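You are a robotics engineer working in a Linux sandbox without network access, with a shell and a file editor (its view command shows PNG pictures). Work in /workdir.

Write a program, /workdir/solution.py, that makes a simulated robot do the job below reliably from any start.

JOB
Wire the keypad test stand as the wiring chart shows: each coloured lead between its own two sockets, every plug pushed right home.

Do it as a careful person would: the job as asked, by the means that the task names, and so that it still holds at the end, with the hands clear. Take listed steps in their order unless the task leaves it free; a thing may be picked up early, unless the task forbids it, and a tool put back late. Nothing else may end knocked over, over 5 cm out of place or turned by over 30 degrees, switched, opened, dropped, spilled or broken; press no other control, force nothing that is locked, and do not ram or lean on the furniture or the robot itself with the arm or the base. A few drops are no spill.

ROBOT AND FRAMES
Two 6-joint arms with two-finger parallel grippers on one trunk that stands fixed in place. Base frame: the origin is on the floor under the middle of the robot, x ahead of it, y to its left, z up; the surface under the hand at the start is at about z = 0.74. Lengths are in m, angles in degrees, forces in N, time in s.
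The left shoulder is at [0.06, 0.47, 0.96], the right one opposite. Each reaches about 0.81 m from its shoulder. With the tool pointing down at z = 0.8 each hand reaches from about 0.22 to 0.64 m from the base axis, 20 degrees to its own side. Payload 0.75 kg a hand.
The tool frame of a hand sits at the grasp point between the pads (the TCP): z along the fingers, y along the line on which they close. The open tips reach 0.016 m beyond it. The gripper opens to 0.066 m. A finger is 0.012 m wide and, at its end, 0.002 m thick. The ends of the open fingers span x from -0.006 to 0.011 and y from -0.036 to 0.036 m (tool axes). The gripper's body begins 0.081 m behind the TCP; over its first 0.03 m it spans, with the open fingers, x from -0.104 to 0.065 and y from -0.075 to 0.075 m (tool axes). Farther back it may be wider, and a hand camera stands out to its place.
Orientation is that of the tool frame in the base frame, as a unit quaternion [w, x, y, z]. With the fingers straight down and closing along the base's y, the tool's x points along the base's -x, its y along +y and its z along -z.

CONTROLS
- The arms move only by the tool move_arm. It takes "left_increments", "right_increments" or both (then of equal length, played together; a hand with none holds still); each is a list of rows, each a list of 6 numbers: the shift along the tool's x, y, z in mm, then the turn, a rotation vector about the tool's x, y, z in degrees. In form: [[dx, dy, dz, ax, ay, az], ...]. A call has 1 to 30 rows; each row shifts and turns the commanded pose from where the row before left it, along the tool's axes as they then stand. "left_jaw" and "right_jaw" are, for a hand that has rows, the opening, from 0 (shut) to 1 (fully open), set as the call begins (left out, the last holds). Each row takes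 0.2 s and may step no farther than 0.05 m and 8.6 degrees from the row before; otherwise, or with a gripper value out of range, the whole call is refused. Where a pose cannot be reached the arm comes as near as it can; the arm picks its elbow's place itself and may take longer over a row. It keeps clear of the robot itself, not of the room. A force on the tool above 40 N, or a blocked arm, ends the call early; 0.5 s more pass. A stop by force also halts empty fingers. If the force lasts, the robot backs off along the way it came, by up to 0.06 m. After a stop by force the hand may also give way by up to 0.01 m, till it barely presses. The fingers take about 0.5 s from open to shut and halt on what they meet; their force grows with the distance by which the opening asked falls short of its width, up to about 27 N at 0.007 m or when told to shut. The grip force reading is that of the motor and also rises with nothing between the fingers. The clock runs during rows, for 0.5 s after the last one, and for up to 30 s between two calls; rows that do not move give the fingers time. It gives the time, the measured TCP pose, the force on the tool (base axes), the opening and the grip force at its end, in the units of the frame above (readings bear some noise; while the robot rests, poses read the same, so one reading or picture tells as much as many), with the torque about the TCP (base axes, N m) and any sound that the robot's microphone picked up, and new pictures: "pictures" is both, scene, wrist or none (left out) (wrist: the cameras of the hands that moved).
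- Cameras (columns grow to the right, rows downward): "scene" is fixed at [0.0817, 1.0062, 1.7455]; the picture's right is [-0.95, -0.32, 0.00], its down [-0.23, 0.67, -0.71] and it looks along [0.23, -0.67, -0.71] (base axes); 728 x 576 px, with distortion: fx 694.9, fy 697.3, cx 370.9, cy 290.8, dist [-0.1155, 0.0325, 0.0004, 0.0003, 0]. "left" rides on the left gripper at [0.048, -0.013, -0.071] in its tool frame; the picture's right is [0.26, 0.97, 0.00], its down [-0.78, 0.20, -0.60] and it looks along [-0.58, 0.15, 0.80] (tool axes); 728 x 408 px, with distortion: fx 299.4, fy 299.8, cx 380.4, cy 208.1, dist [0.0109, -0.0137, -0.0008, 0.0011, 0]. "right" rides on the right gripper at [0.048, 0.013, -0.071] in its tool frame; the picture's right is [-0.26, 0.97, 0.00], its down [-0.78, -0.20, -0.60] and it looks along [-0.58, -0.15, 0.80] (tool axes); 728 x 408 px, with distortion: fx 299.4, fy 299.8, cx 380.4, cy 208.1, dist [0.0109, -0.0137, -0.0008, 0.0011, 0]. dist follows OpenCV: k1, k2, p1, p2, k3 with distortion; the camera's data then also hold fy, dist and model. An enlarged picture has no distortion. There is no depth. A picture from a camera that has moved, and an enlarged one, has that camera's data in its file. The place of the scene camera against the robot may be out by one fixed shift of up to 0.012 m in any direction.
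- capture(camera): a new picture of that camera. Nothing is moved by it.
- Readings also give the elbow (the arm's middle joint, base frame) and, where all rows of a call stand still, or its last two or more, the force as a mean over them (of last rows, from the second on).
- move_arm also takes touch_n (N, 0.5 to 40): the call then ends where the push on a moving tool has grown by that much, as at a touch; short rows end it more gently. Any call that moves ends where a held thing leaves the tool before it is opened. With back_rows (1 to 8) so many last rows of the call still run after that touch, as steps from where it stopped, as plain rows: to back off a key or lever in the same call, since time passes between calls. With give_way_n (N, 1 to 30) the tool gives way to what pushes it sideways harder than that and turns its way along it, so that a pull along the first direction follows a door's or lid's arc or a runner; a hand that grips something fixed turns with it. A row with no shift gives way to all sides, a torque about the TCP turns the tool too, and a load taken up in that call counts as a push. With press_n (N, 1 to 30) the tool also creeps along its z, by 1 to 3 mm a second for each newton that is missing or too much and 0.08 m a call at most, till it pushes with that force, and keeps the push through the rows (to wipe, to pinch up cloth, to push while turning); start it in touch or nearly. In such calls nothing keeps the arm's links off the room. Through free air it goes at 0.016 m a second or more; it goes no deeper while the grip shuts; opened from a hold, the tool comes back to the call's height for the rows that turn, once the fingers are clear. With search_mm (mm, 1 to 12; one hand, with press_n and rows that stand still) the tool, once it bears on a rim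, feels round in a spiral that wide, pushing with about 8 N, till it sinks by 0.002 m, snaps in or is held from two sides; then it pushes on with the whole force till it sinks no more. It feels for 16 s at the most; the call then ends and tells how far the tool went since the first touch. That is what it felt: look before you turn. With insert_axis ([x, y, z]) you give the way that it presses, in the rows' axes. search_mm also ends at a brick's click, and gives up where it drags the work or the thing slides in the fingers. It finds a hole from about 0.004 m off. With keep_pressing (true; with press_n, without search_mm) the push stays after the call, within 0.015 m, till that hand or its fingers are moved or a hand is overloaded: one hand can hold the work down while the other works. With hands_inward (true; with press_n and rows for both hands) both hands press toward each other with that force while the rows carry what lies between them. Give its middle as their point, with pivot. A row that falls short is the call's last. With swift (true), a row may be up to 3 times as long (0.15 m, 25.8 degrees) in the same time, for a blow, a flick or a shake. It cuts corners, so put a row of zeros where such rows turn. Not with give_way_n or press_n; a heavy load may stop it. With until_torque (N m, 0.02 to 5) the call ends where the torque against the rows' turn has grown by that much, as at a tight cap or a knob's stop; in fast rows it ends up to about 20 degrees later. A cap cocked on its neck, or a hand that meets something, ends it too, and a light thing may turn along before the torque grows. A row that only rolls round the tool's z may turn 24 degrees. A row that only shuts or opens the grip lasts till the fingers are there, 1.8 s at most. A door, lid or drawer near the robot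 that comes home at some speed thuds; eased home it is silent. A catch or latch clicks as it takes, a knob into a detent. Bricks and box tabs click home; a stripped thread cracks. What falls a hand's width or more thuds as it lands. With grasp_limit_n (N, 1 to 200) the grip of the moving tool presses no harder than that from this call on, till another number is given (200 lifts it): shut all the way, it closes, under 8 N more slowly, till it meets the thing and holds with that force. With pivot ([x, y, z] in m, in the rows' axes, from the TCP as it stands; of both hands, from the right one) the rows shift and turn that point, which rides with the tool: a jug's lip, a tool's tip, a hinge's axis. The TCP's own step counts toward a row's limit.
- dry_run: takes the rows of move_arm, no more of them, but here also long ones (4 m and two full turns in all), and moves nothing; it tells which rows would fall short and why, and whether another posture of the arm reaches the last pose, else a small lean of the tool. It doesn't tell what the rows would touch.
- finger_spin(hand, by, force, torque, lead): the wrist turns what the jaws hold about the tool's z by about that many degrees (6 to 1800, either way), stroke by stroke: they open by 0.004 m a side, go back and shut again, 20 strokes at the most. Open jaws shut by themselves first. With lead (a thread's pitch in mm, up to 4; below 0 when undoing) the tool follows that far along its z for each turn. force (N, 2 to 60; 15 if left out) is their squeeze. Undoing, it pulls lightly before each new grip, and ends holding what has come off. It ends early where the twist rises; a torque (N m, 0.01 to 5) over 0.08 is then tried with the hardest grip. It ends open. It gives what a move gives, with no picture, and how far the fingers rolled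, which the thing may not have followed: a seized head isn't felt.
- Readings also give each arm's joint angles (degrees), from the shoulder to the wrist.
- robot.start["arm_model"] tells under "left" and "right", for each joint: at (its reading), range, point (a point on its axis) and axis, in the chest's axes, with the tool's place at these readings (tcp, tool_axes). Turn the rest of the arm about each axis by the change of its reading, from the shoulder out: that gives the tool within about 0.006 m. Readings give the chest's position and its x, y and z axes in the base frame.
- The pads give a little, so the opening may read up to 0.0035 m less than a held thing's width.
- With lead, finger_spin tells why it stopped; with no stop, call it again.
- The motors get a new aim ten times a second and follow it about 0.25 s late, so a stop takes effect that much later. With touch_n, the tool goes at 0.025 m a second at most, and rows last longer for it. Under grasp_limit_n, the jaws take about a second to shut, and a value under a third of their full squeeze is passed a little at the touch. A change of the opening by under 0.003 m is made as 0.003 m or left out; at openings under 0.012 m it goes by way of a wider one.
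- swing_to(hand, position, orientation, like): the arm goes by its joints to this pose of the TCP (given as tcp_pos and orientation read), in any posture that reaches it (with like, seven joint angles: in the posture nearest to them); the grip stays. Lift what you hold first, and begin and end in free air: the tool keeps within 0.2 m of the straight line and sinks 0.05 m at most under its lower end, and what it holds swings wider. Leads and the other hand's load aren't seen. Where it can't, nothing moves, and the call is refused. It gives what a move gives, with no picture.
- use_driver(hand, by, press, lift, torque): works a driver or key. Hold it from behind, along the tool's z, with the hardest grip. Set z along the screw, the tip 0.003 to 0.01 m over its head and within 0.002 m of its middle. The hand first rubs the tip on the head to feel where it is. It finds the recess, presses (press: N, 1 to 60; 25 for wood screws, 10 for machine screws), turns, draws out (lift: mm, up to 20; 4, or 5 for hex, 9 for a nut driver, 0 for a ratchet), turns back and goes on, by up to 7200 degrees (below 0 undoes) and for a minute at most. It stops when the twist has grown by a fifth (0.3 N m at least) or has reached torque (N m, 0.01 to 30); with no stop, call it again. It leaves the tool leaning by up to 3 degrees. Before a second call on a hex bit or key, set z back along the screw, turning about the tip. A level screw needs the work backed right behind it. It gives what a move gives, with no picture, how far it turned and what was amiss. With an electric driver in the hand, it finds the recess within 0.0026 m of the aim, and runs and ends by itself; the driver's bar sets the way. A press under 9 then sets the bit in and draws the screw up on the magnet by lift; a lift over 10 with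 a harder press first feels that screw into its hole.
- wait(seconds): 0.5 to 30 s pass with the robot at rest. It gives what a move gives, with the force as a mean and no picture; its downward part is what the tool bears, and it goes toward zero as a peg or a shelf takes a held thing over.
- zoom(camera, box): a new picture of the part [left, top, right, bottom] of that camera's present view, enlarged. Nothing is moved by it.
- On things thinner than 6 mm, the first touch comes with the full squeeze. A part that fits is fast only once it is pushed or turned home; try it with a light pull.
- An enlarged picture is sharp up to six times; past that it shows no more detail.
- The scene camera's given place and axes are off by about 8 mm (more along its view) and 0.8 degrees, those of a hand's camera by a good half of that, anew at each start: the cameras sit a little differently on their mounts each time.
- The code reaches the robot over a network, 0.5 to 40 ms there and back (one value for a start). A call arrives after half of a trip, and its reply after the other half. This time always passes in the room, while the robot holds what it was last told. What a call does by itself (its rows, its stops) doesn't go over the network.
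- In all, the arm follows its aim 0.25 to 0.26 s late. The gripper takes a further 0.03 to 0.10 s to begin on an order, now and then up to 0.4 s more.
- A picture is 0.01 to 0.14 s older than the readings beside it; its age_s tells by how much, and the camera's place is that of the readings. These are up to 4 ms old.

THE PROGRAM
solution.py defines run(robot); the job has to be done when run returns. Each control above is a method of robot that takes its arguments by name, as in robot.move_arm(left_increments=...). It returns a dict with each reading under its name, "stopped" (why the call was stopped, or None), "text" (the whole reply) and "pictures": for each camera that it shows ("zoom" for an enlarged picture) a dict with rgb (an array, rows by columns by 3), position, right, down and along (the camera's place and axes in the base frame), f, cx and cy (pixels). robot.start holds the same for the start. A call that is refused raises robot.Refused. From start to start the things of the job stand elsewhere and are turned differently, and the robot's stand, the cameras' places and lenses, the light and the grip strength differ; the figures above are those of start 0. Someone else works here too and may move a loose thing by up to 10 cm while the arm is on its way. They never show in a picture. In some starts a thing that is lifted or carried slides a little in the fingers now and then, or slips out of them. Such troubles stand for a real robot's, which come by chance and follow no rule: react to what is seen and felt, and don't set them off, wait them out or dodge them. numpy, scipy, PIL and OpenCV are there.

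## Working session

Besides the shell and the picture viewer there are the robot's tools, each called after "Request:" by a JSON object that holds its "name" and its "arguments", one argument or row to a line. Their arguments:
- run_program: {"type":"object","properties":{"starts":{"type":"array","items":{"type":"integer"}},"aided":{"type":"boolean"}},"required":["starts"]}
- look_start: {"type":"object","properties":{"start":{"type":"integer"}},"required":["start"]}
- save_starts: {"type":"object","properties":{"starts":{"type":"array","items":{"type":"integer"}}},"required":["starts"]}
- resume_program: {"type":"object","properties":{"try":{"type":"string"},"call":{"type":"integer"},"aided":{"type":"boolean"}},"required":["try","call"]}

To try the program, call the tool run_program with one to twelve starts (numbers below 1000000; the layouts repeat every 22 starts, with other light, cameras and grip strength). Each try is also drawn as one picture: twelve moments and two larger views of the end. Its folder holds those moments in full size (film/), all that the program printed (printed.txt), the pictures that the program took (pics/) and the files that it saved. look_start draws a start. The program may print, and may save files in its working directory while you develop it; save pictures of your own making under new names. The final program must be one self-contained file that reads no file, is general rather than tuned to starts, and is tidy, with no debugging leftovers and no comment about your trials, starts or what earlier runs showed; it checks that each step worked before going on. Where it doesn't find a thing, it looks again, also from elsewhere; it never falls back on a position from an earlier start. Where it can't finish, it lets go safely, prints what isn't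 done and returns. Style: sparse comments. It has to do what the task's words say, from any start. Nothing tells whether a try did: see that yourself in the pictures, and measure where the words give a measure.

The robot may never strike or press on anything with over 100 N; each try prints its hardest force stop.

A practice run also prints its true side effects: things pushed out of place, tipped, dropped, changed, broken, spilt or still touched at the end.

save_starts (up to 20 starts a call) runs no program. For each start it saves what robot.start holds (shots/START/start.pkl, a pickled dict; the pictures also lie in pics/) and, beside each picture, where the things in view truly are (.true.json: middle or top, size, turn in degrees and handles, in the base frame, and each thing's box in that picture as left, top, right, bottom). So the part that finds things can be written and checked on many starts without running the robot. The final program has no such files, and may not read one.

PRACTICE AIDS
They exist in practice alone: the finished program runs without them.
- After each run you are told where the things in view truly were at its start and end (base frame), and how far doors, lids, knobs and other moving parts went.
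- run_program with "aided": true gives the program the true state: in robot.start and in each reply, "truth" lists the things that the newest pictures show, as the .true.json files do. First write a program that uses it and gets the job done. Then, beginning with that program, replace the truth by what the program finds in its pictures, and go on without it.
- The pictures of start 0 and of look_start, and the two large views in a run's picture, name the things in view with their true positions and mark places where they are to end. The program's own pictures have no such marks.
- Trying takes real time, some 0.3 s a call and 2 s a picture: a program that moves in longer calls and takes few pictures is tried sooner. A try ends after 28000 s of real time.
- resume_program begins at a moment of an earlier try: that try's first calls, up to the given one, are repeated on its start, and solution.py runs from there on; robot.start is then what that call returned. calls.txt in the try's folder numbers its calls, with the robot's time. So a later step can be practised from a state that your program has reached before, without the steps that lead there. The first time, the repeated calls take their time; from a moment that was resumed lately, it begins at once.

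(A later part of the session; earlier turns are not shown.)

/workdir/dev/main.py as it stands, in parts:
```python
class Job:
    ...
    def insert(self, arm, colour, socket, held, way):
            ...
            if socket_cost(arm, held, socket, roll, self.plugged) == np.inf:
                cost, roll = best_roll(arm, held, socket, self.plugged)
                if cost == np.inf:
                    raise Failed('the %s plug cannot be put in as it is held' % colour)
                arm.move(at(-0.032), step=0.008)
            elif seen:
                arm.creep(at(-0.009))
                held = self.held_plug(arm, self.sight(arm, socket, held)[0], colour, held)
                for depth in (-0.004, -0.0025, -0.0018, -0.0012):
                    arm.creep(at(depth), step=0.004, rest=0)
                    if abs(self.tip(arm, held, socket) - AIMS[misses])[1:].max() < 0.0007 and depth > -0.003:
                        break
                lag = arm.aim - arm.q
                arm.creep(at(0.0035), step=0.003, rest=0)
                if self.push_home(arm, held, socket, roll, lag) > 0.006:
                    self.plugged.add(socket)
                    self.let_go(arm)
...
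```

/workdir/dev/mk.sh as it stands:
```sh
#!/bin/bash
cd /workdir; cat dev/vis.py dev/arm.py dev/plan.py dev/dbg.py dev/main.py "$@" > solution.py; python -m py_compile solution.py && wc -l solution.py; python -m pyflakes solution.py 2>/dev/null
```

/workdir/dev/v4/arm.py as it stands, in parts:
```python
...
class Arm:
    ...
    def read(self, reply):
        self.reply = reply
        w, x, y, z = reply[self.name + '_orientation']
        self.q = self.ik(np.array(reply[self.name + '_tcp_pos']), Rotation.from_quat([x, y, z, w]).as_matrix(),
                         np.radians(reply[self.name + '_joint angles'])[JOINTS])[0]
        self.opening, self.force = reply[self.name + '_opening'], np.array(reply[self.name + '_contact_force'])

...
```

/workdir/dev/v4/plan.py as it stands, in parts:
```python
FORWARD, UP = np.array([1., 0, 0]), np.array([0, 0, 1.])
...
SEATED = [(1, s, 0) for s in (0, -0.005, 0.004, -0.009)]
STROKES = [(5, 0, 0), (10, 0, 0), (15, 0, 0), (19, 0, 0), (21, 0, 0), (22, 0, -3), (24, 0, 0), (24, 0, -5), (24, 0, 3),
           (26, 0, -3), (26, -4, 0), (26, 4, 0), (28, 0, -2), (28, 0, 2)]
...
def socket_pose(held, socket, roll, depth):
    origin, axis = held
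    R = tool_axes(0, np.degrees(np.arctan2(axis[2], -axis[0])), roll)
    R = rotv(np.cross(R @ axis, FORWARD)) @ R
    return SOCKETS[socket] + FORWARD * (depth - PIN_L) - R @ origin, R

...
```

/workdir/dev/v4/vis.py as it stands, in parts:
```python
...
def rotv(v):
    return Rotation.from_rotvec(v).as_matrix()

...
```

```bash
cd /workdir && for r in 017_start24 016_start38; do n=$(grep -n '^MISS' runs/$r/say.txt | head -1 | cut -d: -f1); echo == $r $n; sed -n "$((n-42)),${n}p" runs/$r/say.txt | grep -E 'creep|tip|push' | cut -c1-170 | head -24; done
```

```text
== 017_start24 139
      tip [13.2 -0.1 -0.2] [0.3 0.2] F [-28.9  -3.9   4.7] snap [([0.49, -0.049, 0.776], -90.0, 91)]
      tip [13.2  0.4 -0.2] [-0.1  0.2] F [-2.8 -0.1  6. ] snap [([0.49, -0.049, 0.775], -90.0, 91)]
right t 67.8 creep 3 way [-1.58  4.59 -0.22 -1.99 -3.4   2.89] err [ 0.12 -0.06  0.15  0.28  0.17 -0.41] mm [-2.  -0.1 -0.4] F [-2.3 -2.4  1. ] open 0.0281
right t 68.9 creep 3 way [-0.6   2.51 -0.81 -1.   -1.97  0.9 ] err [ 0.04 -0.04 -0.14  0.09  0.29 -0.29] mm [-0.1  0.3  0.8] F [-2.8 -2.2  2.8] open 0.0278
right t 73.5 creep 3 way [-0.22  2.79 -5.1   0.55  2.3  -0.75] err [-0.08  0.19 -0.37  0.15  0.41  0.47] mm [ 0.7 -0.3 -0.2] F [-3.  -2.9  0.4] open 0.0109
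      tip [-20.2  10.1  -1.5] [-1.4  0.7] F [-3.  -2.9  0.4] snap [([0.457, -0.103, 0.773], -90.0, 92)]
right t 75.4 creep 4 way [-2.27 -0.42  0.22  2.02 -0.63 -4.83] err [ 0.    0.33  0.48 -0.02 -0.48  0.05] mm [-1.9 -1.5 -5.2] F [ 2.1  1.1 -1.6] open 0.0109
right t 76.5 creep 2 way [-0.39  0.12 -1.41  0.32  0.82 -0.65] err [ 0.18 -0.18 -0.01 -0.17  0.15  0.27] mm [-0.6  1.   1.8] F [-3.4 -2.7  0.6] open 0.0109
      tip [-4.6  1.   1.8] [-0.   0.1] F [-3.4 -2.7  0.6] snap [([0.473, -0.113, 0.777], -89.0, 91)]
right t 77.3 creep 1 way [-0.3   0.36 -0.34  0.24 -0.   -0.47] err [ 0.06 -0.26 -0.26  0.12  0.26  0.24] mm [0.6 1.5 3.6] F [-4.1 -2.8 -0.1] open 0.0109
      tip [-1.9  1.4  3.7] [-0.3  0.1] F [-4.1 -2.8 -0.1] snap [([0.476, -0.112, 0.779], -89.0, 91)]
right t 78.4 creep 3 way [-0.11  0.34  0.09 -0.09 -0.2  -0.34] err [-0.25  0.09 -0.07  0.59 -0.33 -0.79] mm [ 1.1  0.2 -0.6] F [0.  0.6 1.1] open 0.0109
      tip [-0.7  0.4 -0.7] [ 0.3 -0.2] F [0.  0.6 1.1] snap [([0.477, -0.114, 0.775], -89.0, 91)]
right t 79.8 creep 4 way [-0.18  0.55 -1.19 -0.34  0.84  0.1 ] err [0.24 0.03 0.51 0.02 0.49 0.07] mm [-4.8 -1.9 -3.1] F [-7.  -4.   1.8] open 0.0109
      tip [-1.4 -2.  -3.6] [ 0.  -0.7] F [-7.  -4.   1.8]  [([0.477, -0.116, 0.772], -89.0, 90)]
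   push 5 0 0 t 80.5 [ 0. -2.]
      tip [-1.1 -0.3 -3.8] [ 0.3 -0.3] F [-6.   0.1  1.1]  [([0.477, -0.114, 0.772], -89.0, 91)]
   push 10 0 0 t 81.2 [2.76 0.46]
      tip [-1.  -0.2 -3.9] [ 0.  -0.1] F [-9.6  0.7 -1. ]  [([0.477, -0.114, 0.772], -89.0, 91)]
   push 15 0 0 t 82.0 [4.3224 1.66  ]
      tip [-1.1 -0.3 -3.9] [-0.2 -0.1] F [-13.8   1.2  -5.2]  [([0.477, -0.114, 0.772], -89.0, 91)]
      tip [-2.1 -1.8 -5.9] [-0.  -0.2] F [1.3 2.4 0. ]  [([0.476, -0.116, 0.769], -89.0, 91)]
== 016_start38 241
      tip [ 1.7 -0.7  0.2] [0.3 0. ] F [-6.8  5.   2.1]  [([0.478, 0.126, 0.776], -90.0, 89)]
   push 5 0 0 t 120.2 [ 0. -2.]
      tip [ 4.6 -0.3  0.3] [0.2 0.1] F [-7.   1.2  2.4]  [([0.481, 0.127, 0.776], -90.0, 90)]
   push 10 0 0 t 121.0 [ 0.4852 -0.7418]
      tip [ 9.1 -0.1  0.4] [-0.   0.2] F [-14.3   1.7   0.3]  [([0.485, 0.127, 0.776], -90.0, 90)]
   push 15 0 0 t 121.8 [ 0.8898 -0.8435]
      tip [13.8 -0.3  0.5] [-0.2  0.4] F [-15.4  -1.2  -2.1] snap [([0.49, 0.127, 0.776], -90.0, 90)]
left t 131.8 creep 4 way [ 0.5   6.01 -2.24 -1.2  -4.9   2.8 ] err [ 0.03  0.05 -0.09  0.4   0.08 -1.03] mm [ 0.2 -0.9 -0. ] F [-3.   0.2  1.6] open 0.0279
left t 132.9 creep 3 way [ 0.17  2.81 -1.51  0.07 -1.34  0.67] err [ 0.07 -0.71  0.63 -0.13 -0.24  0.09] mm [-1.3 -0.1  3.4] F [-10.6   3.2  10.5] open 0.0279
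left t 139.1 creep 3 way [ 0.05  1.95 -3.61  0.16  1.5   0.04] err [-0.06 -0.12  0.08 -0.41  0.19  0.36] mm [0.1 1.4 0.6] F [-2.7  1.2  1.5] open 0.0115
      tip [-21.2  -5.8   1.7] [ 0.5 -3.6] F [-2.7  1.2  1.5] snap [([0.457, 0.269, 0.778], -90.0, 88)]
left t 141.2 creep 3 way [-0.91  0.63  1.06 -6.72 -4.35  5.02] err [ 0.15 -0.03 -0.09  0.33  0.05 -0.11] mm [-0.3 -1.6  0.5] F [ 1. -1.  1.] open 0.0115
left t 143.0 creep 3 way [-0.56  0.35 -0.63 -0.33  0.06 -0.55] err [-0.2   0.15 -0.14  0.09  0.28  0.01] mm [ 0.5  1.8 -0.8] F [-3.6  1.2  1. ] open 0.0115
      tip [-3.5  2.1 -0.9] [ 0.4 -0.2] F [-3.6  1.2  1. ] snap [([0.474, 0.277, 0.773], -90.0, 91)]
left t 143.9 creep 2 way [ 0.09  0.01 -0.18  0.13 -0.17 -0.34] err [-0.02 -0.02 -0.01 -0.06 -0.33 -0.06] mm [ 0.9 -0.8  0.4] F [-2.8  1.7  0.6] open 0.0115
      tip [-1.6 -0.9  0.6] [-0.2  0.2] F [-2.8  1.7  0.6] snap [([0.476, 0.274, 0.775], -91.0, 92)]
left t 144.6 creep 1 way [-0.03  0.09 -0.14  0.16  0.38 -0.09] err [ 0.07 -0.06  0.14 -0.37 -0.14  0.39] mm [-0.3 -0.1  0.1] F [-2.   1.4  0.8] open 0.0115
      tip [-2.  -0.1  0.2] [-0.   0.1] F [-2.   1.4  0.8] snap [([0.476, 0.275, 0.774], -91.0, 92)]
left t 145.7 creep 3 way [-0.46  0.63 -1.27  1.13  0.54 -1.54] err [ 0.45  0.03  0.31  0.42  0.39 -0.18] mm [-4.8 -1.4 -2.1] F [-8.1  1.6  2.3] open 0.0115
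      tip [-1.4 -1.4 -2.5] [-0.2 -0.7] F [-8.1  1.6  2.3]  [([0.477, 0.274, 0.772], -91.0, 91)]
   push 5 0 0 t 146.4 [ 0. -2.]
      tip [-1.4 -1.3 -2.4] [ 0.1 -0.6] F [-8.6 -0.5 -0.7]  [([0.477, 0.274, 0.772], -91.0, 91)]
   push 10 0 0 t 147.2 [ 0.1006 -0.62  ]
      tip [-1.2 -1.5 -2.5] [-0.4 -0.6] F [-14.   -0.6  -2.1]  [([0.477, 0.274, 0.772], -91.0, 91)]
```

```bash
cd /workdir && python - <<'E'
import re
p=open('dev/plan.py').read()
old=p[p.index('STROKES = ['):p.index('AIMS = ')]
p=p.replace(old,"""STROKES = [(5, 0, 0), (10, 0, 0), (15, 0, 0), (19, 0, -2), (21, 0, -4), (22, 0, 2), (24, 0, -6), (24, -4, 0), (24, 4, -2),
           (26, 0, -7), (26, 0, 4), (28, -3, -4), (28, 3, -4), (28, 0, 0)]
""")
p=p.replace("R = rotv(np.cross(R @ axis, FORWARD)) @ R","R = rotv(np.cross(R @ axis, FORWARD + UP * 0.008)) @ R")
open('dev/plan.py','w').write(p)
m=open('dev/main.py').read()
m=m.replace("for depth in (-0.004, -0.0025, -0.0018, -0.0012):","for depth in (-0.004, -0.0025, -0.002, -0.0016, -0.0012):")
open('dev/main.py','w').write(m)
E
bash dev/mk.sh; mkdir -p dev/v5; cp dev/{vis,arm,plan,dbg,main}.py dev/v5/; python -c "print([(s,s%22) for s in range(40,66)])"
```

```text
1481 solution.py
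[(40, 18), (41, 19), (42, 20), (43, 21), (44, 0), (45, 1), (46, 2), (47, 3), (48, 4), (49, 5), (50, 6), (51, 7), (52, 8), (53, 9), (54, 10), (55, 11), (56, 12), (57, 13), (58, 14), (59, 15), (60, 16), (61, 17), (62, 18), (63, 19), (64, 20), (65, 21)]
```

Request:
{"name": "run_program", "arguments": {
  "starts": [40,41,42,43,44,49,51,53,57,58],
  "aided": false
}}

```text
start 40: the program ran to its end; ended at 626 s after 471 calls; force stops 1, the hardest at 56 N; side effects: none; picture: runs/018_start40/film.png
truly, at the start (base frame, m): black test lead middle [0.254, 0.183, 0.743]; black plug middle [0.361, 0.219, 0.746], turned -95.0 degrees; black plug middle [0.355, 0.128, 0.747], turned -96.0 degrees; red test lead middle [0.342, 0.147, 0.743]; red plug middle [0.455, 0.155, 0.746], turned -109.0 degrees; red plug middle [0.425, 0.07, 0.746], turned -109.0 degrees; green test lead middle [0.304, 0.007, 0.743]; green plug middle [0.418, 0.002, 0.746], turned -116.0 degrees; green plug middle [0.379, -0.079, 0.746], turned -116.0 degrees; yellow test lead middle [0.341, -0.209, 0.743]; yellow plug middle [0.431, -0.14, 0.746], turned -77.0 degrees; yellow plug middle [0.453, -0.227, 0.746], turned -76.0 degrees; blue test lead middle [0.289, -0.231, 0.744]; blue plug middle [0.394, -0.193, 0.746], turned -91.0 degrees; blue plug middle [0.394, -0.272, 0.746], turned -89.0 degrees
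truly, at the end (base frame, m): black test lead middle [0.326, 0.117, 0.774]; black plug middle [0.195, 0.177, 0.69], turned 6.0 degrees; black plug middle [0.49, 0.069, 0.776], turned -91.0 degrees; red test lead middle [0.208, 0.125, 0.737]; red plug middle [0.314, 0.166, 0.75], turned -79.0 degrees; red plug middle [0.298, 0.122, 0.747], turned -67.0 degrees; green test lead middle [0.197, -0.031, 0.737]; green plug middle [0.28, 0.08, 0.746], turned -42.0 degrees; green plug middle [0.291, -0.044, 0.746], turned -60.0 degrees; yellow test lead middle [0.387, -0.129, 0.758]; yellow plug middle [0.49, -0.099, 0.776], turned -90.0 degrees; yellow plug middle [0.49, -0.163, 0.776], turned -89.0 degrees; blue test lead middle [0.395, -0.128, 0.756]; blue plug middle [0.49, -0.057, 0.776], turned -90.0 degrees; blue plug middle [0.49, -0.205, 0.776], turned -89.0 degrees

start 41: the program ran to its end; ended at 351 s after 289 calls; force stops 0; side effects: none; picture: runs/018_start41/film.png
truly, at the start (base frame, m): black test lead middle [0.373, 0.409, 0.743]; black plug middle [0.464, 0.479, 0.746], turned -76.0 degrees; black plug middle [0.486, 0.391, 0.746], turned -76.0 degrees; red test lead middle [0.253, 0.266, 0.743]; red plug middle [0.366, 0.267, 0.746], turned -113.0 degrees; red plug middle [0.331, 0.184, 0.746], turned -113.0 degrees; green test lead middle [0.283, 0.025, 0.743]; green plug middle [0.351, 0.116, 0.746], turned -60.0 degrees; green plug middle [0.396, 0.037, 0.746], turned -60.0 degrees; yellow test lead middle [0.252, -0.138, 0.743]; yellow plug middle [0.31, -0.04, 0.746], turned -53.0 degrees; yellow plug middle [0.363, -0.112, 0.746], turned -53.0 degrees; blue test lead middle [0.315, -0.324, 0.743]; blue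 plug middle [0.374, -0.227, 0.746], turned -55.0 degrees; blue plug middle [0.427, -0.3, 0.746], turned -55.0 degrees
truly, at the end (base frame, m): black test lead middle [0.352, 0.181, 0.766]; black plug middle [0.44, 0.085, 0.775], turned -91.0 degrees; black plug middle [0.44, 0.275, 0.776], turned -89.0 degrees; red test lead middle [0.341, 0.244, 0.757]; red plug middle [0.44, 0.317, 0.776], turned -90.0 degrees; red plug middle [0.44, 0.169, 0.776], turned -90.0 degrees; green test lead middle [0.341, 0.168, 0.761]; green plug middle [0.44, 0.233, 0.776], turned -90.0 degrees; green plug middle [0.44, 0.127, 0.776], turned -89.0 degrees; yellow test lead middle [0.337, -0.034, 0.758]; yellow plug middle [0.439, 0.001, 0.776], turned -90.0 degrees; yellow plug middle [0.44, -0.063, 0.776], turned -90.0 degrees; blue test lead middle [0.34, -0.031, 0.763]; blue plug middle [0.44, 0.043, 0.776], turned -90.0 degrees; blue plug middle [0.44, -0.105, 0.776], turned -90.0 degrees; red test weight middle [0.28, 0.575, 0.748], turned -90.0 degrees

start 42: the program ran to its end; ended at 357 s after 291 calls; force stops 0; side effects: none; picture: runs/018_start42/film.png
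truly, at the start (base frame, m): black test lead middle [0.307, 0.374, 0.743]; black plug middle [0.42, 0.39, 0.746], turned -105.0 degrees; black plug middle [0.396, 0.303, 0.746], turned -105.0 degrees; red test lead middle [0.264, 0.13, 0.743]; red plug middle [0.378, 0.135, 0.746], turned -111.0 degrees; red plug middle [0.346, 0.05, 0.747], turned -111.0 degrees; green test lead middle [0.343, 0.028, 0.743]; green plug middle [0.444, 0.081, 0.746], turned -86.0 degrees; green plug middle [0.45, -0.008, 0.746], turned -86.0 degrees; yellow test lead middle [0.327, -0.135, 0.743]; yellow plug middle [0.423, -0.083, 0.746], turned -80.0 degrees; yellow plug middle [0.439, -0.172, 0.746], turned -80.0 degrees; blue test lead middle [0.251, -0.219, 0.742]; blue plug middle [0.359, -0.182, 0.746], turned -95.0 degrees; blue plug middle [0.352, -0.272, 0.746], turned -95.0 degrees; red test weight middle [0.33, 0.525, 0.748], turned -90.0 degrees
truly, at the end (base frame, m): black test lead middle [0.404, 0.136, 0.768]; black plug middle [0.49, 0.035, 0.776], turned -90.0 degrees; black plug middle [0.49, 0.225, 0.776], turned -90.0 degrees; red test lead middle [0.391, 0.192, 0.757]; red plug middle [0.49, 0.267, 0.776], turned -90.0 degrees; red plug middle [0.49, 0.119, 0.776], turned -90.0 degrees; green test lead middle [0.389, 0.12, 0.758]; green plug middle [0.49, 0.183, 0.776], turned -90.0 degrees; green plug middle [0.49, 0.077, 0.776], turned -90.0 degrees; yellow test lead middle [0.388, -0.067, 0.759]; yellow plug middle [0.49, -0.049, 0.776], turned -90.0 degrees; yellow plug middle [0.49, -0.113, 0.776], turned -90.0 degrees; blue test lead middle [0.392, -0.076, 0.757]; blue plug middle [0.49, -0.007, 0.776], turned -90.0 degrees; blue plug middle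 [0.49, -0.155, 0.776], turned -90.0 degrees; green test weight middle [0.41, 0.63, 0.752], turned -90.0 degrees

start 43: the program ran to its end; ended at 360 s after 310 calls; force stops 0; side effects: none; picture: runs/018_start43/film.png
truly, at the start (base frame, m): black test lead middle [0.303, 0.342, 0.743]; black plug middle [0.412, 0.375, 0.746], turned -96.0 degrees; black plug middle [0.402, 0.286, 0.746], turned -96.0 degrees; red test lead middle [0.351, 0.272, 0.744]; red plug middle [0.452, 0.322, 0.746], turned -87.0 degrees; red plug middle [0.458, 0.232, 0.746], turned -87.0 degrees; green test lead middle [0.345, 0.133, 0.743]; green plug middle [0.455, 0.161, 0.746], turned -99.0 degrees; green plug middle [0.441, 0.072, 0.746], turned -99.0 degrees; yellow test lead middle [0.263, -0.005, 0.743]; yellow plug middle [0.363, 0.049, 0.746], turned -85.0 degrees; yellow plug middle [0.372, -0.04, 0.746], turned -85.0 degrees; blue test lead middle [0.295, -0.197, 0.743]; blue plug middle [0.395, -0.143, 0.746], turned -85.0 degrees; blue plug middle [0.404, -0.232, 0.746], turned -85.0 degrees; red test weight middle [0.33, 0.625, 0.748], turned -90.0 degrees
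truly, at the end (base frame, m): black test lead middle [0.398, 0.242, 0.76]; black plug middle [0.49, 0.325, 0.776], turned -90.0 degrees; black plug middle [0.49, 0.135, 0.776], turned -91.0 degrees; red test lead middle [0.396, 0.274, 0.757]; red plug middle [0.49, 0.367, 0.776], turned -90.0 degrees; red plug middle [0.49, 0.219, 0.776], turned -90.0 degrees; green test lead middle [0.391, 0.213, 0.759]; green plug middle [0.49, 0.283, 0.776], turned -89.0 degrees; green plug middle [0.49, 0.177, 0.776], turned -90.0 degrees; yellow test lead middle [0.387, 0.02, 0.759]; yellow plug middle [0.49, 0.051, 0.776], turned -90.0 degrees; yellow plug middle [0.49, -0.013, 0.776], turned -89.0 degrees; blue test lead middle [0.441, 0.056, 0.768]; blue plug middle [0.49, -0.055, 0.776], turned -90.0 degrees; blue plug middle [0.49, 0.093, 0.776], turned -90.0 degrees; red test weight middle [0.33, 0.625, 0.748], turned -90.0 degrees

start 44: the program ran to its end; ended at 372 s after 307 calls; force stops 0; side effects: none; picture: runs/018_start44/film.png
truly, at the start (base frame, m): black test lead middle [0.446, 0.431, 0.743]; black plug middle [0.536, 0.5, 0.746], turned -76.0 degrees; black plug middle [0.558, 0.413, 0.746], turned -76.0 degrees; red test lead middle [0.321, 0.253, 0.743]; red plug middle [0.435, 0.259, 0.746], turned -110.0 degrees; red plug middle [0.403, 0.174, 0.746], turned -110.0 degrees; green test lead middle [0.33, 0.057, 0.743]; green plug middle [0.433, 0.106, 0.746], turned -88.0 degrees; green plug middle [0.437, 0.016, 0.746], turned -88.0 degrees; yellow test lead middle [0.33, -0.1, 0.744]; yellow plug middle [0.417, -0.028, 0.746], turned -71.0 degrees; yellow plug middle [0.443, -0.108, 0.747], turned -74.0 degrees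; blue test lead middle [0.38, -0.187, 0.743]; blue plug middle [0.494, -0.193, 0.746], turned -116.0 degrees; blue plug middle [0.454, -0.273, 0.746], turned -115.0 degrees
truly, at the end (base frame, m): black test lead middle [0.403, 0.188, 0.769]; black plug middle [0.49, 0.085, 0.775], turned -91.0 degrees; black plug middle [0.49, 0.275, 0.776], turned -89.0 degrees; red test lead middle [0.391, 0.242, 0.758]; red plug middle [0.49, 0.317, 0.776], turned -90.0 degrees; red plug middle [0.49, 0.169, 0.776], turned -90.0 degrees; green test lead middle [0.388, 0.174, 0.758]; green plug middle [0.49, 0.233, 0.776], turned -90.0 degrees; green plug middle [0.49, 0.127, 0.776], turned -90.0 degrees; yellow test lead middle [0.387, -0.032, 0.758]; yellow plug middle [0.49, 0.001, 0.776], turned -90.0 degrees; yellow plug middle [0.49, -0.063, 0.776], turned -90.0 degrees; blue test lead middle [0.39, -0.032, 0.764]; blue plug middle [0.49, 0.043, 0.776], turned -89.0 degrees; blue plug middle [0.49, -0.105, 0.776], turned -90.0 degrees; red test weight middle [0.33, 0.575, 0.748], turned -90.0 degrees

start 49: the program ran to its end; ended at 363 s after 318 calls; force stops 0; side effects: none; picture: runs/018_start49/film.png
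truly, at the start (base frame, m): black test lead middle [0.261, 0.272, 0.743]; black plug middle [0.359, 0.331, 0.746], turned -82.0 degrees; black plug middle [0.371, 0.242, 0.746], turned -82.0 degrees; red test lead middle [0.28, 0.134, 0.744]; red plug middle [0.372, 0.202, 0.746], turned -80.0 degrees; red plug middle [0.395, 0.096, 0.746], turned -85.0 degrees; green test lead middle [0.265, 0.129, 0.743]; green plug middle [0.378, 0.141, 0.746], turned -105.0 degrees; green plug middle [0.351, 0.056, 0.746], turned -104.0 degrees; yellow test lead middle [0.282, -0.021, 0.743]; yellow plug middle [0.396, -0.026, 0.746], turned -116.0 degrees; yellow plug middle [0.357, -0.107, 0.746], turned -116.0 degrees; blue test lead middle [0.306, -0.226, 0.743]; blue plug middle [0.42, -0.22, 0.746], turned -110.0 degrees; blue plug middle [0.389, -0.304, 0.746], turned -110.0 degrees; red test weight middle [0.28, 0.575, 0.748], turned -90.0 degrees
truly, at the end (base frame, m): black test lead middle [0.348, 0.194, 0.764]; black plug middle [0.44, 0.275, 0.776], turned -90.0 degrees; black plug middle [0.44, 0.085, 0.776], turned -91.0 degrees; red test lead middle [0.345, 0.228, 0.759]; red plug middle [0.44, 0.317, 0.776], turned -90.0 degrees; red plug middle [0.44, 0.169, 0.776], turned -90.0 degrees; green test lead middle [0.338, 0.172, 0.761]; green plug middle [0.44, 0.233, 0.776], turned -90.0 degrees; green plug middle [0.44, 0.127, 0.776], turned -90.0 degrees; yellow test lead middle [0.337, -0.031, 0.758]; yellow plug middle [0.44, 0.001, 0.776], turned -90.0 degrees; yellow plug middle [0.44, -0.063, 0.776], turned -90.0 degrees; blue test lead middle [0.34, -0.031, 0.762]; blue plug middle [0.44, 0.043, 0.776], turned -90.0 degrees; blue plug middle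 [0.44, -0.105, 0.776], turned -90.0 degrees; red test weight middle [0.28, 0.575, 0.748], turned -90.0 degrees

start 51: the program ran to its end; ended at 366 s after 311 calls; force stops 0; side effects: none; picture: runs/018_start51/film.png
truly, at the start (base frame, m): black test lead middle [0.412, 0.409, 0.743]; black plug middle [0.506, 0.473, 0.746], turned -79.0 degrees; black plug middle [0.523, 0.384, 0.746], turned -79.0 degrees; red test lead middle [0.323, 0.207, 0.743]; red plug middle [0.425, 0.255, 0.746], turned -88.0 degrees; red plug middle [0.428, 0.165, 0.746], turned -88.0 degrees; green test lead middle [0.315, 0.039, 0.743]; green plug middle [0.405, 0.11, 0.746], turned -75.0 degrees; green plug middle [0.428, 0.023, 0.746], turned -75.0 degrees; yellow test lead middle [0.337, -0.103, 0.743]; yellow plug middle [0.429, -0.036, 0.746], turned -77.0 degrees; yellow plug middle [0.449, -0.123, 0.746], turned -77.0 degrees; blue test lead middle [0.265, -0.162, 0.744]; blue plug middle [0.377, -0.177, 0.747], turned -120.0 degrees; blue plug middle [0.333, -0.255, 0.746], turned -123.0 degrees
truly, at the end (base frame, m): black test lead middle [0.403, 0.187, 0.768]; black plug middle [0.49, 0.085, 0.775], turned -91.0 degrees; black plug middle [0.49, 0.275, 0.776], turned -90.0 degrees; red test lead middle [0.391, 0.242, 0.758]; red plug middle [0.49, 0.317, 0.776], turned -90.0 degrees; red plug middle [0.49, 0.169, 0.776], turned -90.0 degrees; green test lead middle [0.389, 0.172, 0.758]; green plug middle [0.49, 0.233, 0.776], turned -90.0 degrees; green plug middle [0.49, 0.127, 0.776], turned -90.0 degrees; yellow test lead middle [0.387, -0.032, 0.758]; yellow plug middle [0.49, 0.001, 0.776], turned -90.0 degrees; yellow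 plug middle [0.489, -0.063, 0.776], turned -90.0 degrees; blue test lead middle [0.392, -0.027, 0.757]; blue plug middle [0.49, 0.043, 0.776], turned -90.0 degrees; blue plug middle [0.49, -0.105, 0.776], turned -90.0 degrees; red test weight middle [0.33, 0.575, 0.748], turned -90.0 degrees

start 53: the program ran to its end; ended at 361 s after 308 calls; force stops 0; side effects: none; picture: runs/018_start53/film.png
truly, at the start (base frame, m): black test lead middle [0.306, 0.453, 0.743]; black plug middle [0.419, 0.439, 0.746], turned -120.0 degrees; black plug middle [0.373, 0.362, 0.746], turned -120.0 degrees; red test lead middle [0.325, 0.161, 0.744]; red plug middle [0.437, 0.178, 0.746], turned -104.0 degrees; red plug middle [0.415, 0.092, 0.746], turned -104.0 degrees; green test lead middle [0.339, 0.086, 0.743]; green plug middle [0.444, 0.131, 0.746], turned -91.0 degrees; green plug middle [0.443, 0.041, 0.746], turned -90.0 degrees; yellow test lead middle [0.327, -0.064, 0.743]; yellow plug middle [0.426, -0.008, 0.746], turned -84.0 degrees; yellow plug middle [0.436, -0.098, 0.746], turned -84.0 degrees; blue test lead middle [0.29, -0.172, 0.743]; blue plug middle [0.402, -0.193, 0.746], turned -124.0 degrees; blue plug middle [0.352, -0.268, 0.746], turned -124.0 degrees; red test weight middle [0.33, 0.575, 0.748], turned -90.0 degrees
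truly, at the end (base frame, m): black test lead middle [0.403, 0.185, 0.768]; black plug middle [0.49, 0.085, 0.776], turned -90.0 degrees; black plug middle [0.49, 0.275, 0.776], turned -89.0 degrees; red test lead middle [0.391, 0.244, 0.758]; red plug middle [0.49, 0.317, 0.776], turned -90.0 degrees; red plug middle [0.49, 0.169, 0.776], turned -90.0 degrees; green test lead middle [0.39, 0.167, 0.758]; green plug middle [0.49, 0.233, 0.776], turned -90.0 degrees; green plug middle [0.49, 0.127, 0.776], turned -90.0 degrees; yellow test lead middle [0.387, -0.033, 0.758]; yellow plug middle [0.49, 0.001, 0.776], turned -90.0 degrees; yellow plug middle [0.49, -0.063, 0.776], turned -90.0 degrees; blue test lead middle [0.39, -0.03, 0.764]; blue plug middle [0.49, 0.043, 0.776], turned -89.0 degrees; blue plug middle [0.49, -0.105, 0.776], turned -90.0 degrees; yellow test weight middle [0.33, 0.645, 0.754], turned -90.0 degrees

start 57: the program ran to its end; ended at 454 s after 351 calls; force stops 1, the hardest at 42 N; side effects: none; picture: runs/018_start57/film.png
truly, at the start (base frame, m): black test lead middle [0.307, 0.394, 0.743]; black plug middle [0.372, 0.486, 0.746], turned -56.0 degrees; black plug middle [0.422, 0.411, 0.746], turned -56.0 degrees; red test lead middle [0.253, 0.283, 0.743]; red plug middle [0.344, 0.35, 0.746], turned -77.0 degrees; red plug middle [0.365, 0.263, 0.746], turned -77.0 degrees; green test lead middle [0.26, 0.093, 0.743]; green plug middle [0.358, 0.151, 0.746], turned -83.0 degrees; green plug middle [0.37, 0.062, 0.746], turned -83.0 degrees; yellow test lead middle [0.295, -0.034, 0.743]; yellow plug middle [0.397, 0.017, 0.746], turned -87.0 degrees; yellow plug middle [0.402, -0.073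, 0.746], turned -87.0 degrees; blue test lead middle [0.295, -0.156, 0.743]; blue plug middle [0.407, -0.132, 0.746], turned -101.0 degrees; blue plug middle [0.39, -0.22, 0.746], turned -101.0 degrees; wiring chart middle [0.743, 0.141, 0.873], turned -82.0 degrees
truly, at the end (base frame, m): black test lead middle [0.352, 0.236, 0.768]; black plug middle [0.44, 0.135, 0.776], turned -91.0 degrees; black plug middle [0.44, 0.325, 0.776], turned -90.0 degrees; red test lead middle [0.341, 0.289, 0.757]; red plug middle [0.44, 0.367, 0.776], turned -90.0 degrees; red plug middle [0.44, 0.219, 0.776], turned -90.0 degrees; green test lead middle [0.339, 0.22, 0.759]; green plug middle [0.44, 0.283, 0.776], turned -90.0 degrees; green plug middle [0.44, 0.177, 0.776], turned -90.0 degrees; yellow test lead middle [0.337, 0.022, 0.758]; yellow plug middle [0.44, 0.051, 0.776], turned -90.0 degrees; yellow plug middle [0.44, -0.013, 0.776], turned -89.0 degrees; blue test lead middle [0.357, 0.019, 0.768]; blue plug middle [0.44, -0.055, 0.776], turned -90.0 degrees; blue plug middle [0.44, 0.092, 0.776], turned -89.0 degrees; red test weight middle [0.28, 0.625, 0.748], turned -90.0 degrees

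start 58: the program ran to its end; ended at 327 s after 281 calls; force stops 0; side effects: none; picture: runs/018_start58/film.png
truly, at the start (base frame, m): black test lead middle [0.277, 0.367, 0.743]; black plug middle [0.386, 0.402, 0.746], turned -96.0 degrees; black plug middle [0.377, 0.312, 0.746], turned -96.0 degrees; red test lead middle [0.283, 0.133, 0.743]; red plug middle [0.371, 0.205, 0.746], turned -74.0 degrees; red plug middle [0.395, 0.118, 0.746], turned -74.0 degrees; green test lead middle [0.248, -0.009, 0.743]; green plug middle [0.337, 0.062, 0.746], turned -75.0 degrees; green plug middle [0.36, -0.024, 0.746], turned -75.0 degrees; yellow test lead middle [0.25, -0.113, 0.743]; yellow plug middle [0.361, -0.088, 0.746], turned -100.0 degrees; yellow plug middle [0.345, -0.177, 0.746], turned -100.0 degrees; blue test lead middle [0.253, -0.346, 0.743]; blue plug middle [0.307, -0.246, 0.746], turned -52.0 degrees; blue plug middle [0.363, -0.317, 0.746], turned -52.0 degrees; red test weight middle [0.28, 0.525, 0.748], turned -90.0 degrees
truly, at the end (base frame, m): black test lead middle [0.352, 0.133, 0.767]; black plug middle [0.44, 0.035, 0.776], turned -91.0 degrees; black plug middle [0.44, 0.225, 0.776], turned -89.0 degrees; red test lead middle [0.341, 0.193, 0.757]; red plug middle [0.44, 0.267, 0.776], turned -90.0 degrees; red plug middle [0.44, 0.119, 0.776], turned -90.0 degrees; green test lead middle [0.341, 0.118, 0.76]; green plug middle [0.44, 0.183, 0.776], turned -90.0 degrees; green plug middle [0.44, 0.077, 0.776], turned -90.0 degrees; yellow test lead middle [0.337, -0.08, 0.758]; yellow plug middle [0.44, -0.049, 0.776], turned -90.0 degrees; yellow plug middle [0.441, -0.113, 0.776], turned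 -90.0 degrees; blue test lead middle [0.34, -0.08, 0.761]; blue plug middle [0.44, -0.007, 0.776], turned -90.0 degrees; blue plug middle [0.44, -0.155, 0.776], turned -89.0 degrees; bearing cap middle [0.46, 0.56, 0.749], turned -87.0 degrees
```

```bash
cd /workdir && python tmp/sum.py 018
```

```text
018_start40 X blared:red | X yelblu:yel | bla15/65 PUTBACK !!black would not go into its socket | bla15/116 TOW | bla15/133 PUTBACK !!black would not go into its socket | bla15/183 TOW | bla15/200 p21x5 | bla1/242 p19x4 | red03/282 slide-28 PUTBACK !!red would not go into its socket | red03/335 TOW | red03/352 PUTBACK !!red would not go into its socket | red03/402 TOW | red03/420 PUTBACK !!red would not go into its socket | red03/470 TOW | gre24/487 PUTBACK !!green would not go into its socket | gre24/539 TOW | gre24/556 STOP(the force on the t) !!stopped in row 8 (left hand): force on tool  | gre24/564 PUTBACK !!green would not go into its socket | gre24/614 TOW | gre24/631 PUTBACK !!green would not go into its socket | blu69/681 p21x5 | blu9/728 p21x5 | yel78/772 p24x7 | yel8/818 slide-07 p24x7 | gre24/871 PUTBACK !!green would not go into its socket | gre24/922 TOW | ZeroDivisionError: division by zero 

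018_start41 red03/58 p21x5 | red3/104 p21x5 | gre24/146 p21x5 | gre4/191 p19x4 | bla15/231 TOW | bla15/247 p19x4 | bla5/289 p21x5 | yel78/337 p22x6 | yel7/384 b p24x8 | blu69/444 b p19x4 | blu9/489 p24x7 | che/535 | DONE [0, 1, 2, 3, 4, 5, 6, 7, 8, 9] Coun 

018_start42 X redgre:gre | X yelblu:yel | red03/65 p19x4 | red0/106 p21x5 | gre24/152 p24x7 | gre4/198 b p22x6 | bla15/249 p28x12 | bla5/305 b p24x7 | blu69/356 TOW | blu69/378 b p21x5 | blu9/421 p19x4 | yel78/461 p21x5 | yel8/503 p19x4 | che/543 | DONE [0, 1, 2, 3, 4, 5, 6, 7, 8, 9] Coun 

018_start43 X blared:bla | yel78/61 b p24x9 | yel8/118 p19x4 | blu69/161 p22x6 | blu6/205 SET | blu6/222 p22x6 | red03/267 p21x5 | red0/315 p24x8 | bla15/363 p22x6 | bla1/409 p22x6 | gre24/453 MISS p24x11 | gre4/529 p22x6 | che/580 | DONE [0, 1, 2, 3, 4, 5, 6, 7, 8, 9] Coun 

018_start44 X yelblu:blu | red03/62 p22x6 | red0/109 p22x6 | gre24/155 p24x8 | gre4/205 p21x5 | bla15/249 TOW | bla15/265 p24x8 | bla5/313 p21x5 | yel78/355 b p24x8 | yel7/411 b p21x5 | blu69/456 TOW | blu69/472 p21x5 | blu9/520 b p24x8 | che/569 | DONE [0, 1, 2, 3, 4, 5, 6, 7, 8, 9] Coun 

018_start49 X redgre:gre | yel78/61 b p21x5 | yel8/110 p21x5 | blu69/155 b p24x8 | blu9/214 p21x5 | red03/262 p24x8 | red0/311 p24x8 | bla15/360 p24x7 | bla5/410 MISS p22x8 | gre24/482 p24x7 | gre4/530 p22x6 | che/574 REGRIP b p21x4 | DONE [0, 1, 2, 3, 4, 5, 6, 7, 8, 9] Coun 

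018_start51 X yelblu:yel | red03/62 p22x6 | red0/107 p21x5 | gre24/149 p22x6 | gre4/193 p24x9 | bla15/247 TOW | bla15/263 MISS p19x6 | bla5/329 p21x5 | blu69/371 b p22x6 | blu9/423 p24x7 | yel78/475 b p24x7 | yel7/529 b p21x5 | che/578 | DONE [0, 1, 2, 3, 4, 5, 6, 7, 8, 9] Coun 

018_start53 X redgre:gre | yel78/65 p21x5 | yel7/113 b p22x6 | red03/164 p22x6 | red3/215 p22x6 | gre24/259 p21x5 | gre4/307 p19x4 | bla15/350 p19x4 | bla5/391 b p28x12 | blu69/458 b p28x13 | blu9/531 p21x5 | che/575 | DONE [0, 1, 2, 3, 4, 5, 6, 7, 8, 9] Coun 

018_start57 X blared:bla | red03/61 p22x6 | red0/109 slide-07 TOW | red0/130 TOW | red0/151 TOW b !!stopped in row 3 (left hand): arm was blocke | red0/174 slide-14 SNAG STOP(the force on the t) PUTBACK !!stopped in row 2 (left hand): force on tool  | red0/197 p21x5 | gre24/239 MISS p22x8 | gre4/311 p22x6 | bla15/361 slide-14 p21x5 | bla5/404 p21x5 | yel78/450 b p21x5 | yel8/499 b p26x10 | blu69/564 p21x5 | blu6/608 b p19x4 | che/650 | DONE [0, 1, 2, 3, 4, 5, 6, 7, 8, 9] Coun 

018_start58 red03/61 p21x5 | red3/106 p19x4 | gre24/146 p21x5 | gre4/189 p21x5 | bla15/231 p21x5 | bla5/276 p19x4 | yel78/316 b p24x7 | yel8/368 p22x6 | blu69/416 b p26x10 | blu9/481 p21x5 | che/523 | DONE [0, 1, 2, 3, 4, 5, 6, 7, 8, 9] Coun 
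```

View /workdir/runs/018_start40/film.png

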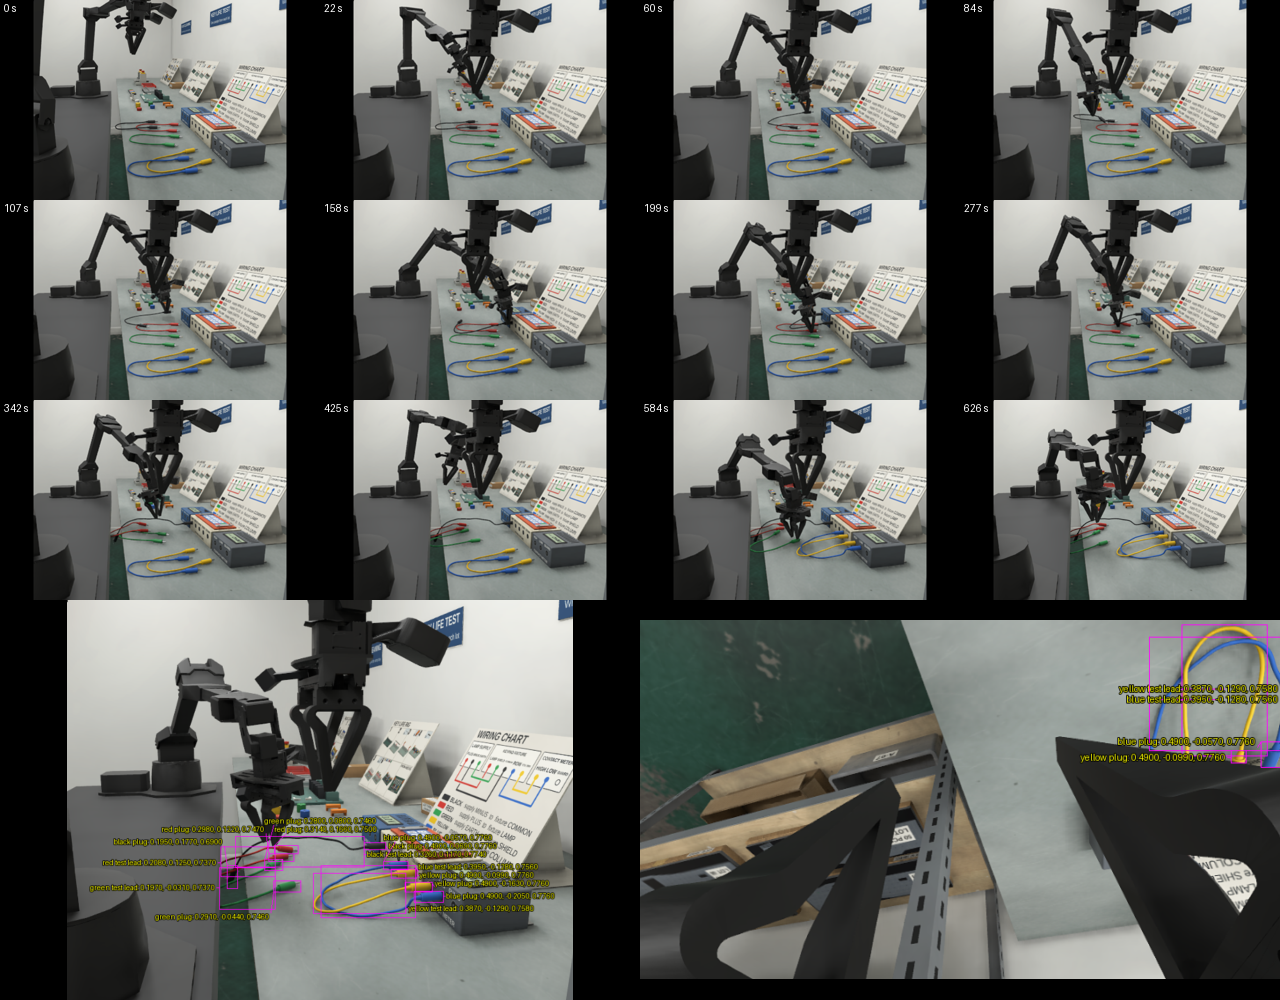

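```bash
cd /workdir && sed -n 1,115p runs/018_start40/say.txt | grep -vE '^(left|right) t' | cut -c1-230
```

```text
mount right [ 3.3303  1.5807 -4.4396] [0.1006 0.0251 0.2444] 114 112
found [0, 1, 2, 3, 4, 5, 6, 7, 8, 9, 10]
refit [0.5  0.08 0.74 0.  ] [[0.0, 0.0, 0.0, 0.0, 0.0, 0.0], [0.0, 0.0, 0.0, 0.0, 0.0, 0.0]] last [  3.1 -94.2  -1.   -3.6  -4.2   4.8]
found [0, 1, 2, 3, 4, 5, 6, 7, 8]
refit [0.5  0.08 0.74 0.  ] [[0.0, 0.0, 0.0, 0.0, 0.0, 0.0], [0.0, 0.0, 0.0, 0.0, 0.0, 0.0]] last [  2.1 -93.4  -0.4  -3.7  -4.4   4.8]
   plugs black [(1.16, [-0.138, 0.046], 0), (1.03, [-0.14, 0.134], 5)]
   plugs red [(1.24, [-0.057, -0.004], -10)]
   plugs yellow []
   plugs green [(1.24, [-0.057, -0.075], -20), (1.02, [-0.093, -0.162], -20)]
   plugs blue [(0.8, [-0.068, -0.288], 5)]
   plugs black [(0.75, [0.04, -0.306], 90)]
   plugs red [(1.25, [-0.083, -0.024], -10), (1.22, [-0.062, 0.057], -10)]
   plugs yellow [(1.25, [-0.056, -0.228], 15), (0.92, [-0.024, -0.313], 5)]
   plugs green [(1.22, [-0.116, -0.17], -20), (1.14, [-0.087, -0.088], -20)]
   plugs blue [(1.25, [-0.09, -0.285], 0), (1.09, [-0.084, -0.365], 5)]
   plugs black [(0.72, [0.018, -0.286], 90), (0.71, [0.023, -0.324], -75)]
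   plugs red []
   plugs yellow [(1.25, [-0.045, -0.316], 20), (1.0, [-0.082, -0.236], 20)]
   plugs green [(1.24, [-0.102, -0.102], -15), (1.17, [-0.132, -0.181], -20)]
   plugs blue [(1.25, [-0.099, -0.367], 5), (1.24, [-0.106, -0.289], 5)]
mount left [-6.6594  3.6725  8.6864] [-0.2101  0.0208 -0.5382] 109 112
found [0, 1, 2, 3, 4, 5, 6, 7, 8, 9, 10]
refit [0.5  0.08 0.74 0.  ] [[0.0, 0.0, 0.0, 0.0, 0.0, 0.0], [0.0, 0.0, 0.0, 0.0, 0.0, 0.0]] last [  9.4 -96.2   3.    1.3   0.2   1.5]
found [0, 1, 2, 3, 4, 5, 6, 7, 8, 9, 10]
refit [0.5  0.08 0.74 0.  ] [[0.0, 0.0, 0.0, 0.0, 0.0, 0.0], [0.0, 0.0, 0.0, 0.0, 0.0, 0.0]] last [  9.1 -96.3   2.1   1.1  -0.2   1.6]
wiring {0: 'red', 1: 'black', 2: 'green', 3: 'red', 4: 'green', 5: 'black', 6: 'blue', 7: 'yellow', 8: 'yellow', 9: 'blue'}
   plugs black []
   plugs red []
   plugs yellow [(0.7, [-0.183, 0.473], 125), (0.7, [-0.171, 0.477], 95)]
   plugs green []
   plugs blue []
   plugs black [(1.18, [-0.138, 0.147], -5)]
   plugs red [(1.18, [-0.077, 0.004], -20), (0.7, [-0.17, 0.404], -90), (0.67, [-0.182, 0.408], 110)]
   plugs yellow [(0.68, [-0.179, 0.473], -50)]
   plugs green []
   plugs blue [(0.72, [-0.099, 0.449], 95), (0.72, [-0.087, 0.448], 70)]
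   plugs black [(1.24, [-0.144, 0.057], -5), (1.23, [-0.14, 0.148], -5)]
   plugs red [(1.24, [-0.045, 0.084], -20), (0.92, [-0.078, 0.003], -15)]
   plugs yellow []
   plugs green [(1.03, [-0.085, -0.063], -25), (0.98, [-0.117, -0.143], -35)]
   plugs blue []
   pieces ('black', 'red') [np.int64(1), np.int64(2)]
crossing black red lower red call 27
   pieces ('yellow', 'blue') [np.int64(2), np.int64(1)]
crossing yellow blue lower yellow call 29
lying {'black': [(1.24, [-128.0, 56.0], -5), (1.23, [-124.0, 147.0], -5)], 'red': [(1.25, [-67.0, -27.0], -10), (1.24, [-29.0, 78.0], -20)], 'yellow': [(1.25, [-29.0, -310.0], 20), (1.25, [-40.0, -224.0], 15)], 'green': [(1.24, [-
===== black [1, 5] call 29
   plugs black [(1.24, [-0.139, 0.147], -5), (1.24, [-0.146, 0.058], -5)]
   options [(0.71, [-0.123, 0.146], 1, 'left', 15, True), (4.51, [-0.123, 0.146], 5, 'left', 15, True), (4.44, [-0.13, 0.057], 1, 'left', 15, True), (0.73, [-0.13, 0.057], 5, 'left', 15, True)]
   plugs black [(1.24, [-0.137, 0.142], -5)]
   lying Fit(count=np.int64(185), share=np.float64(0.9536082474226805), origin=array([-0.1209,  0.1415,  0.0058]), axis=array([ 0.9974, -0.0659,  0.0298]))
   pick [-0.1209  0.1415  0.0058] [ 0.997 -0.066  0.03 ] ahead 0.000 0.028 crowd 0.00 -> 0.00
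   closed 0.0116 33.4 [2.5005 4.6806 0.4894]
   shift [  0.  -12.4  -8.8] 0.22 0
   held [-14.0279  -0.      14.9831] [-0.9726 -0.      0.2325] -> [-16.649    0.1505  14.3233] [-0.9652  0.015   0.261 ] 102 0.91
      tip [-18.2  -1.7  -0.5] [ 1.1 -1.1] F [-2.5  0.9  1. ]  []
   first [-0.0182 -0.0017 -0.0005]
   shift [  0.  -12.4 -12.4] 0.23 0
   held [-16.649    0.1505  14.3233] [-0.9652  0.015   0.261 ] -> [-16.6809   0.1345  14.3259] [-0.9656  0.0144  0.2596] 104 0.91
      tip [-21.9  -0.9  -2. ] [-0.1  0.1] F [ 2.8 -2.  -0.4]  []
   first [-0.0219 -0.0009 -0.002 ]
   shift [  0.  -12.4   3.2] 0.36 0
   held [-16.6809   0.1345  14.3259] [-0.9656  0.0144  0.2596] -> [-16.7009   0.1254  14.3847] [-0.9657  0.0138  0.2593] 102 0.91
      tip [-21.    3.1   0.2] [-0.2  0.6] F [ 3.6 -2.5 -2.5]  []
   first [-0.021   0.0031  0.0002]
   shift [ 0.   2.8 -1.6] 0.11 0
   held [-16.7009   0.1254  14.3847] [-0.9657  0.0138  0.2593] -> [-16.7455   0.0398  14.2939] [-0.9709  0.0084  0.2394] 104 0.91
      tip [-19.6  -4.7   3.9] [-0.3  2. ] F [-1.7  1.6  1.1]  []
   first [-0.0196 -0.0047  0.0039]
   shift [  0.  -12.4 -11.6] 0.20 0
   held [-16.7455   0.0398  14.2939] [-0.9709  0.0084  0.2394] -> [-16.7308   0.0283  14.2889] [-0.971   0.0082  0.2388] 103 0.91
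      tip [-21.5  -2.5  -0.3] [0.4 0.4] F [-2.9  0.8  0.7]  []
   first [-0.0215 -0.0025 -0.0003]
   shift [  0.  -10.8   8. ] 0.41 0
   held [-16.7308   0.0283  14.2889] [-0.971   0.0082  0.2388] -> [-16.7061   0.042   14.2899] [-0.9709  0.0086  0.2395] 104 0.92
      tip [-21.    5.8  -2. ] [0.3 0.2] F [ 1.9 -1.4 -1.6]  []
   first [-0.021   0.0058 -0.002 ]
PUT BACK
TROUBLE the black plug would not go into its socket
```

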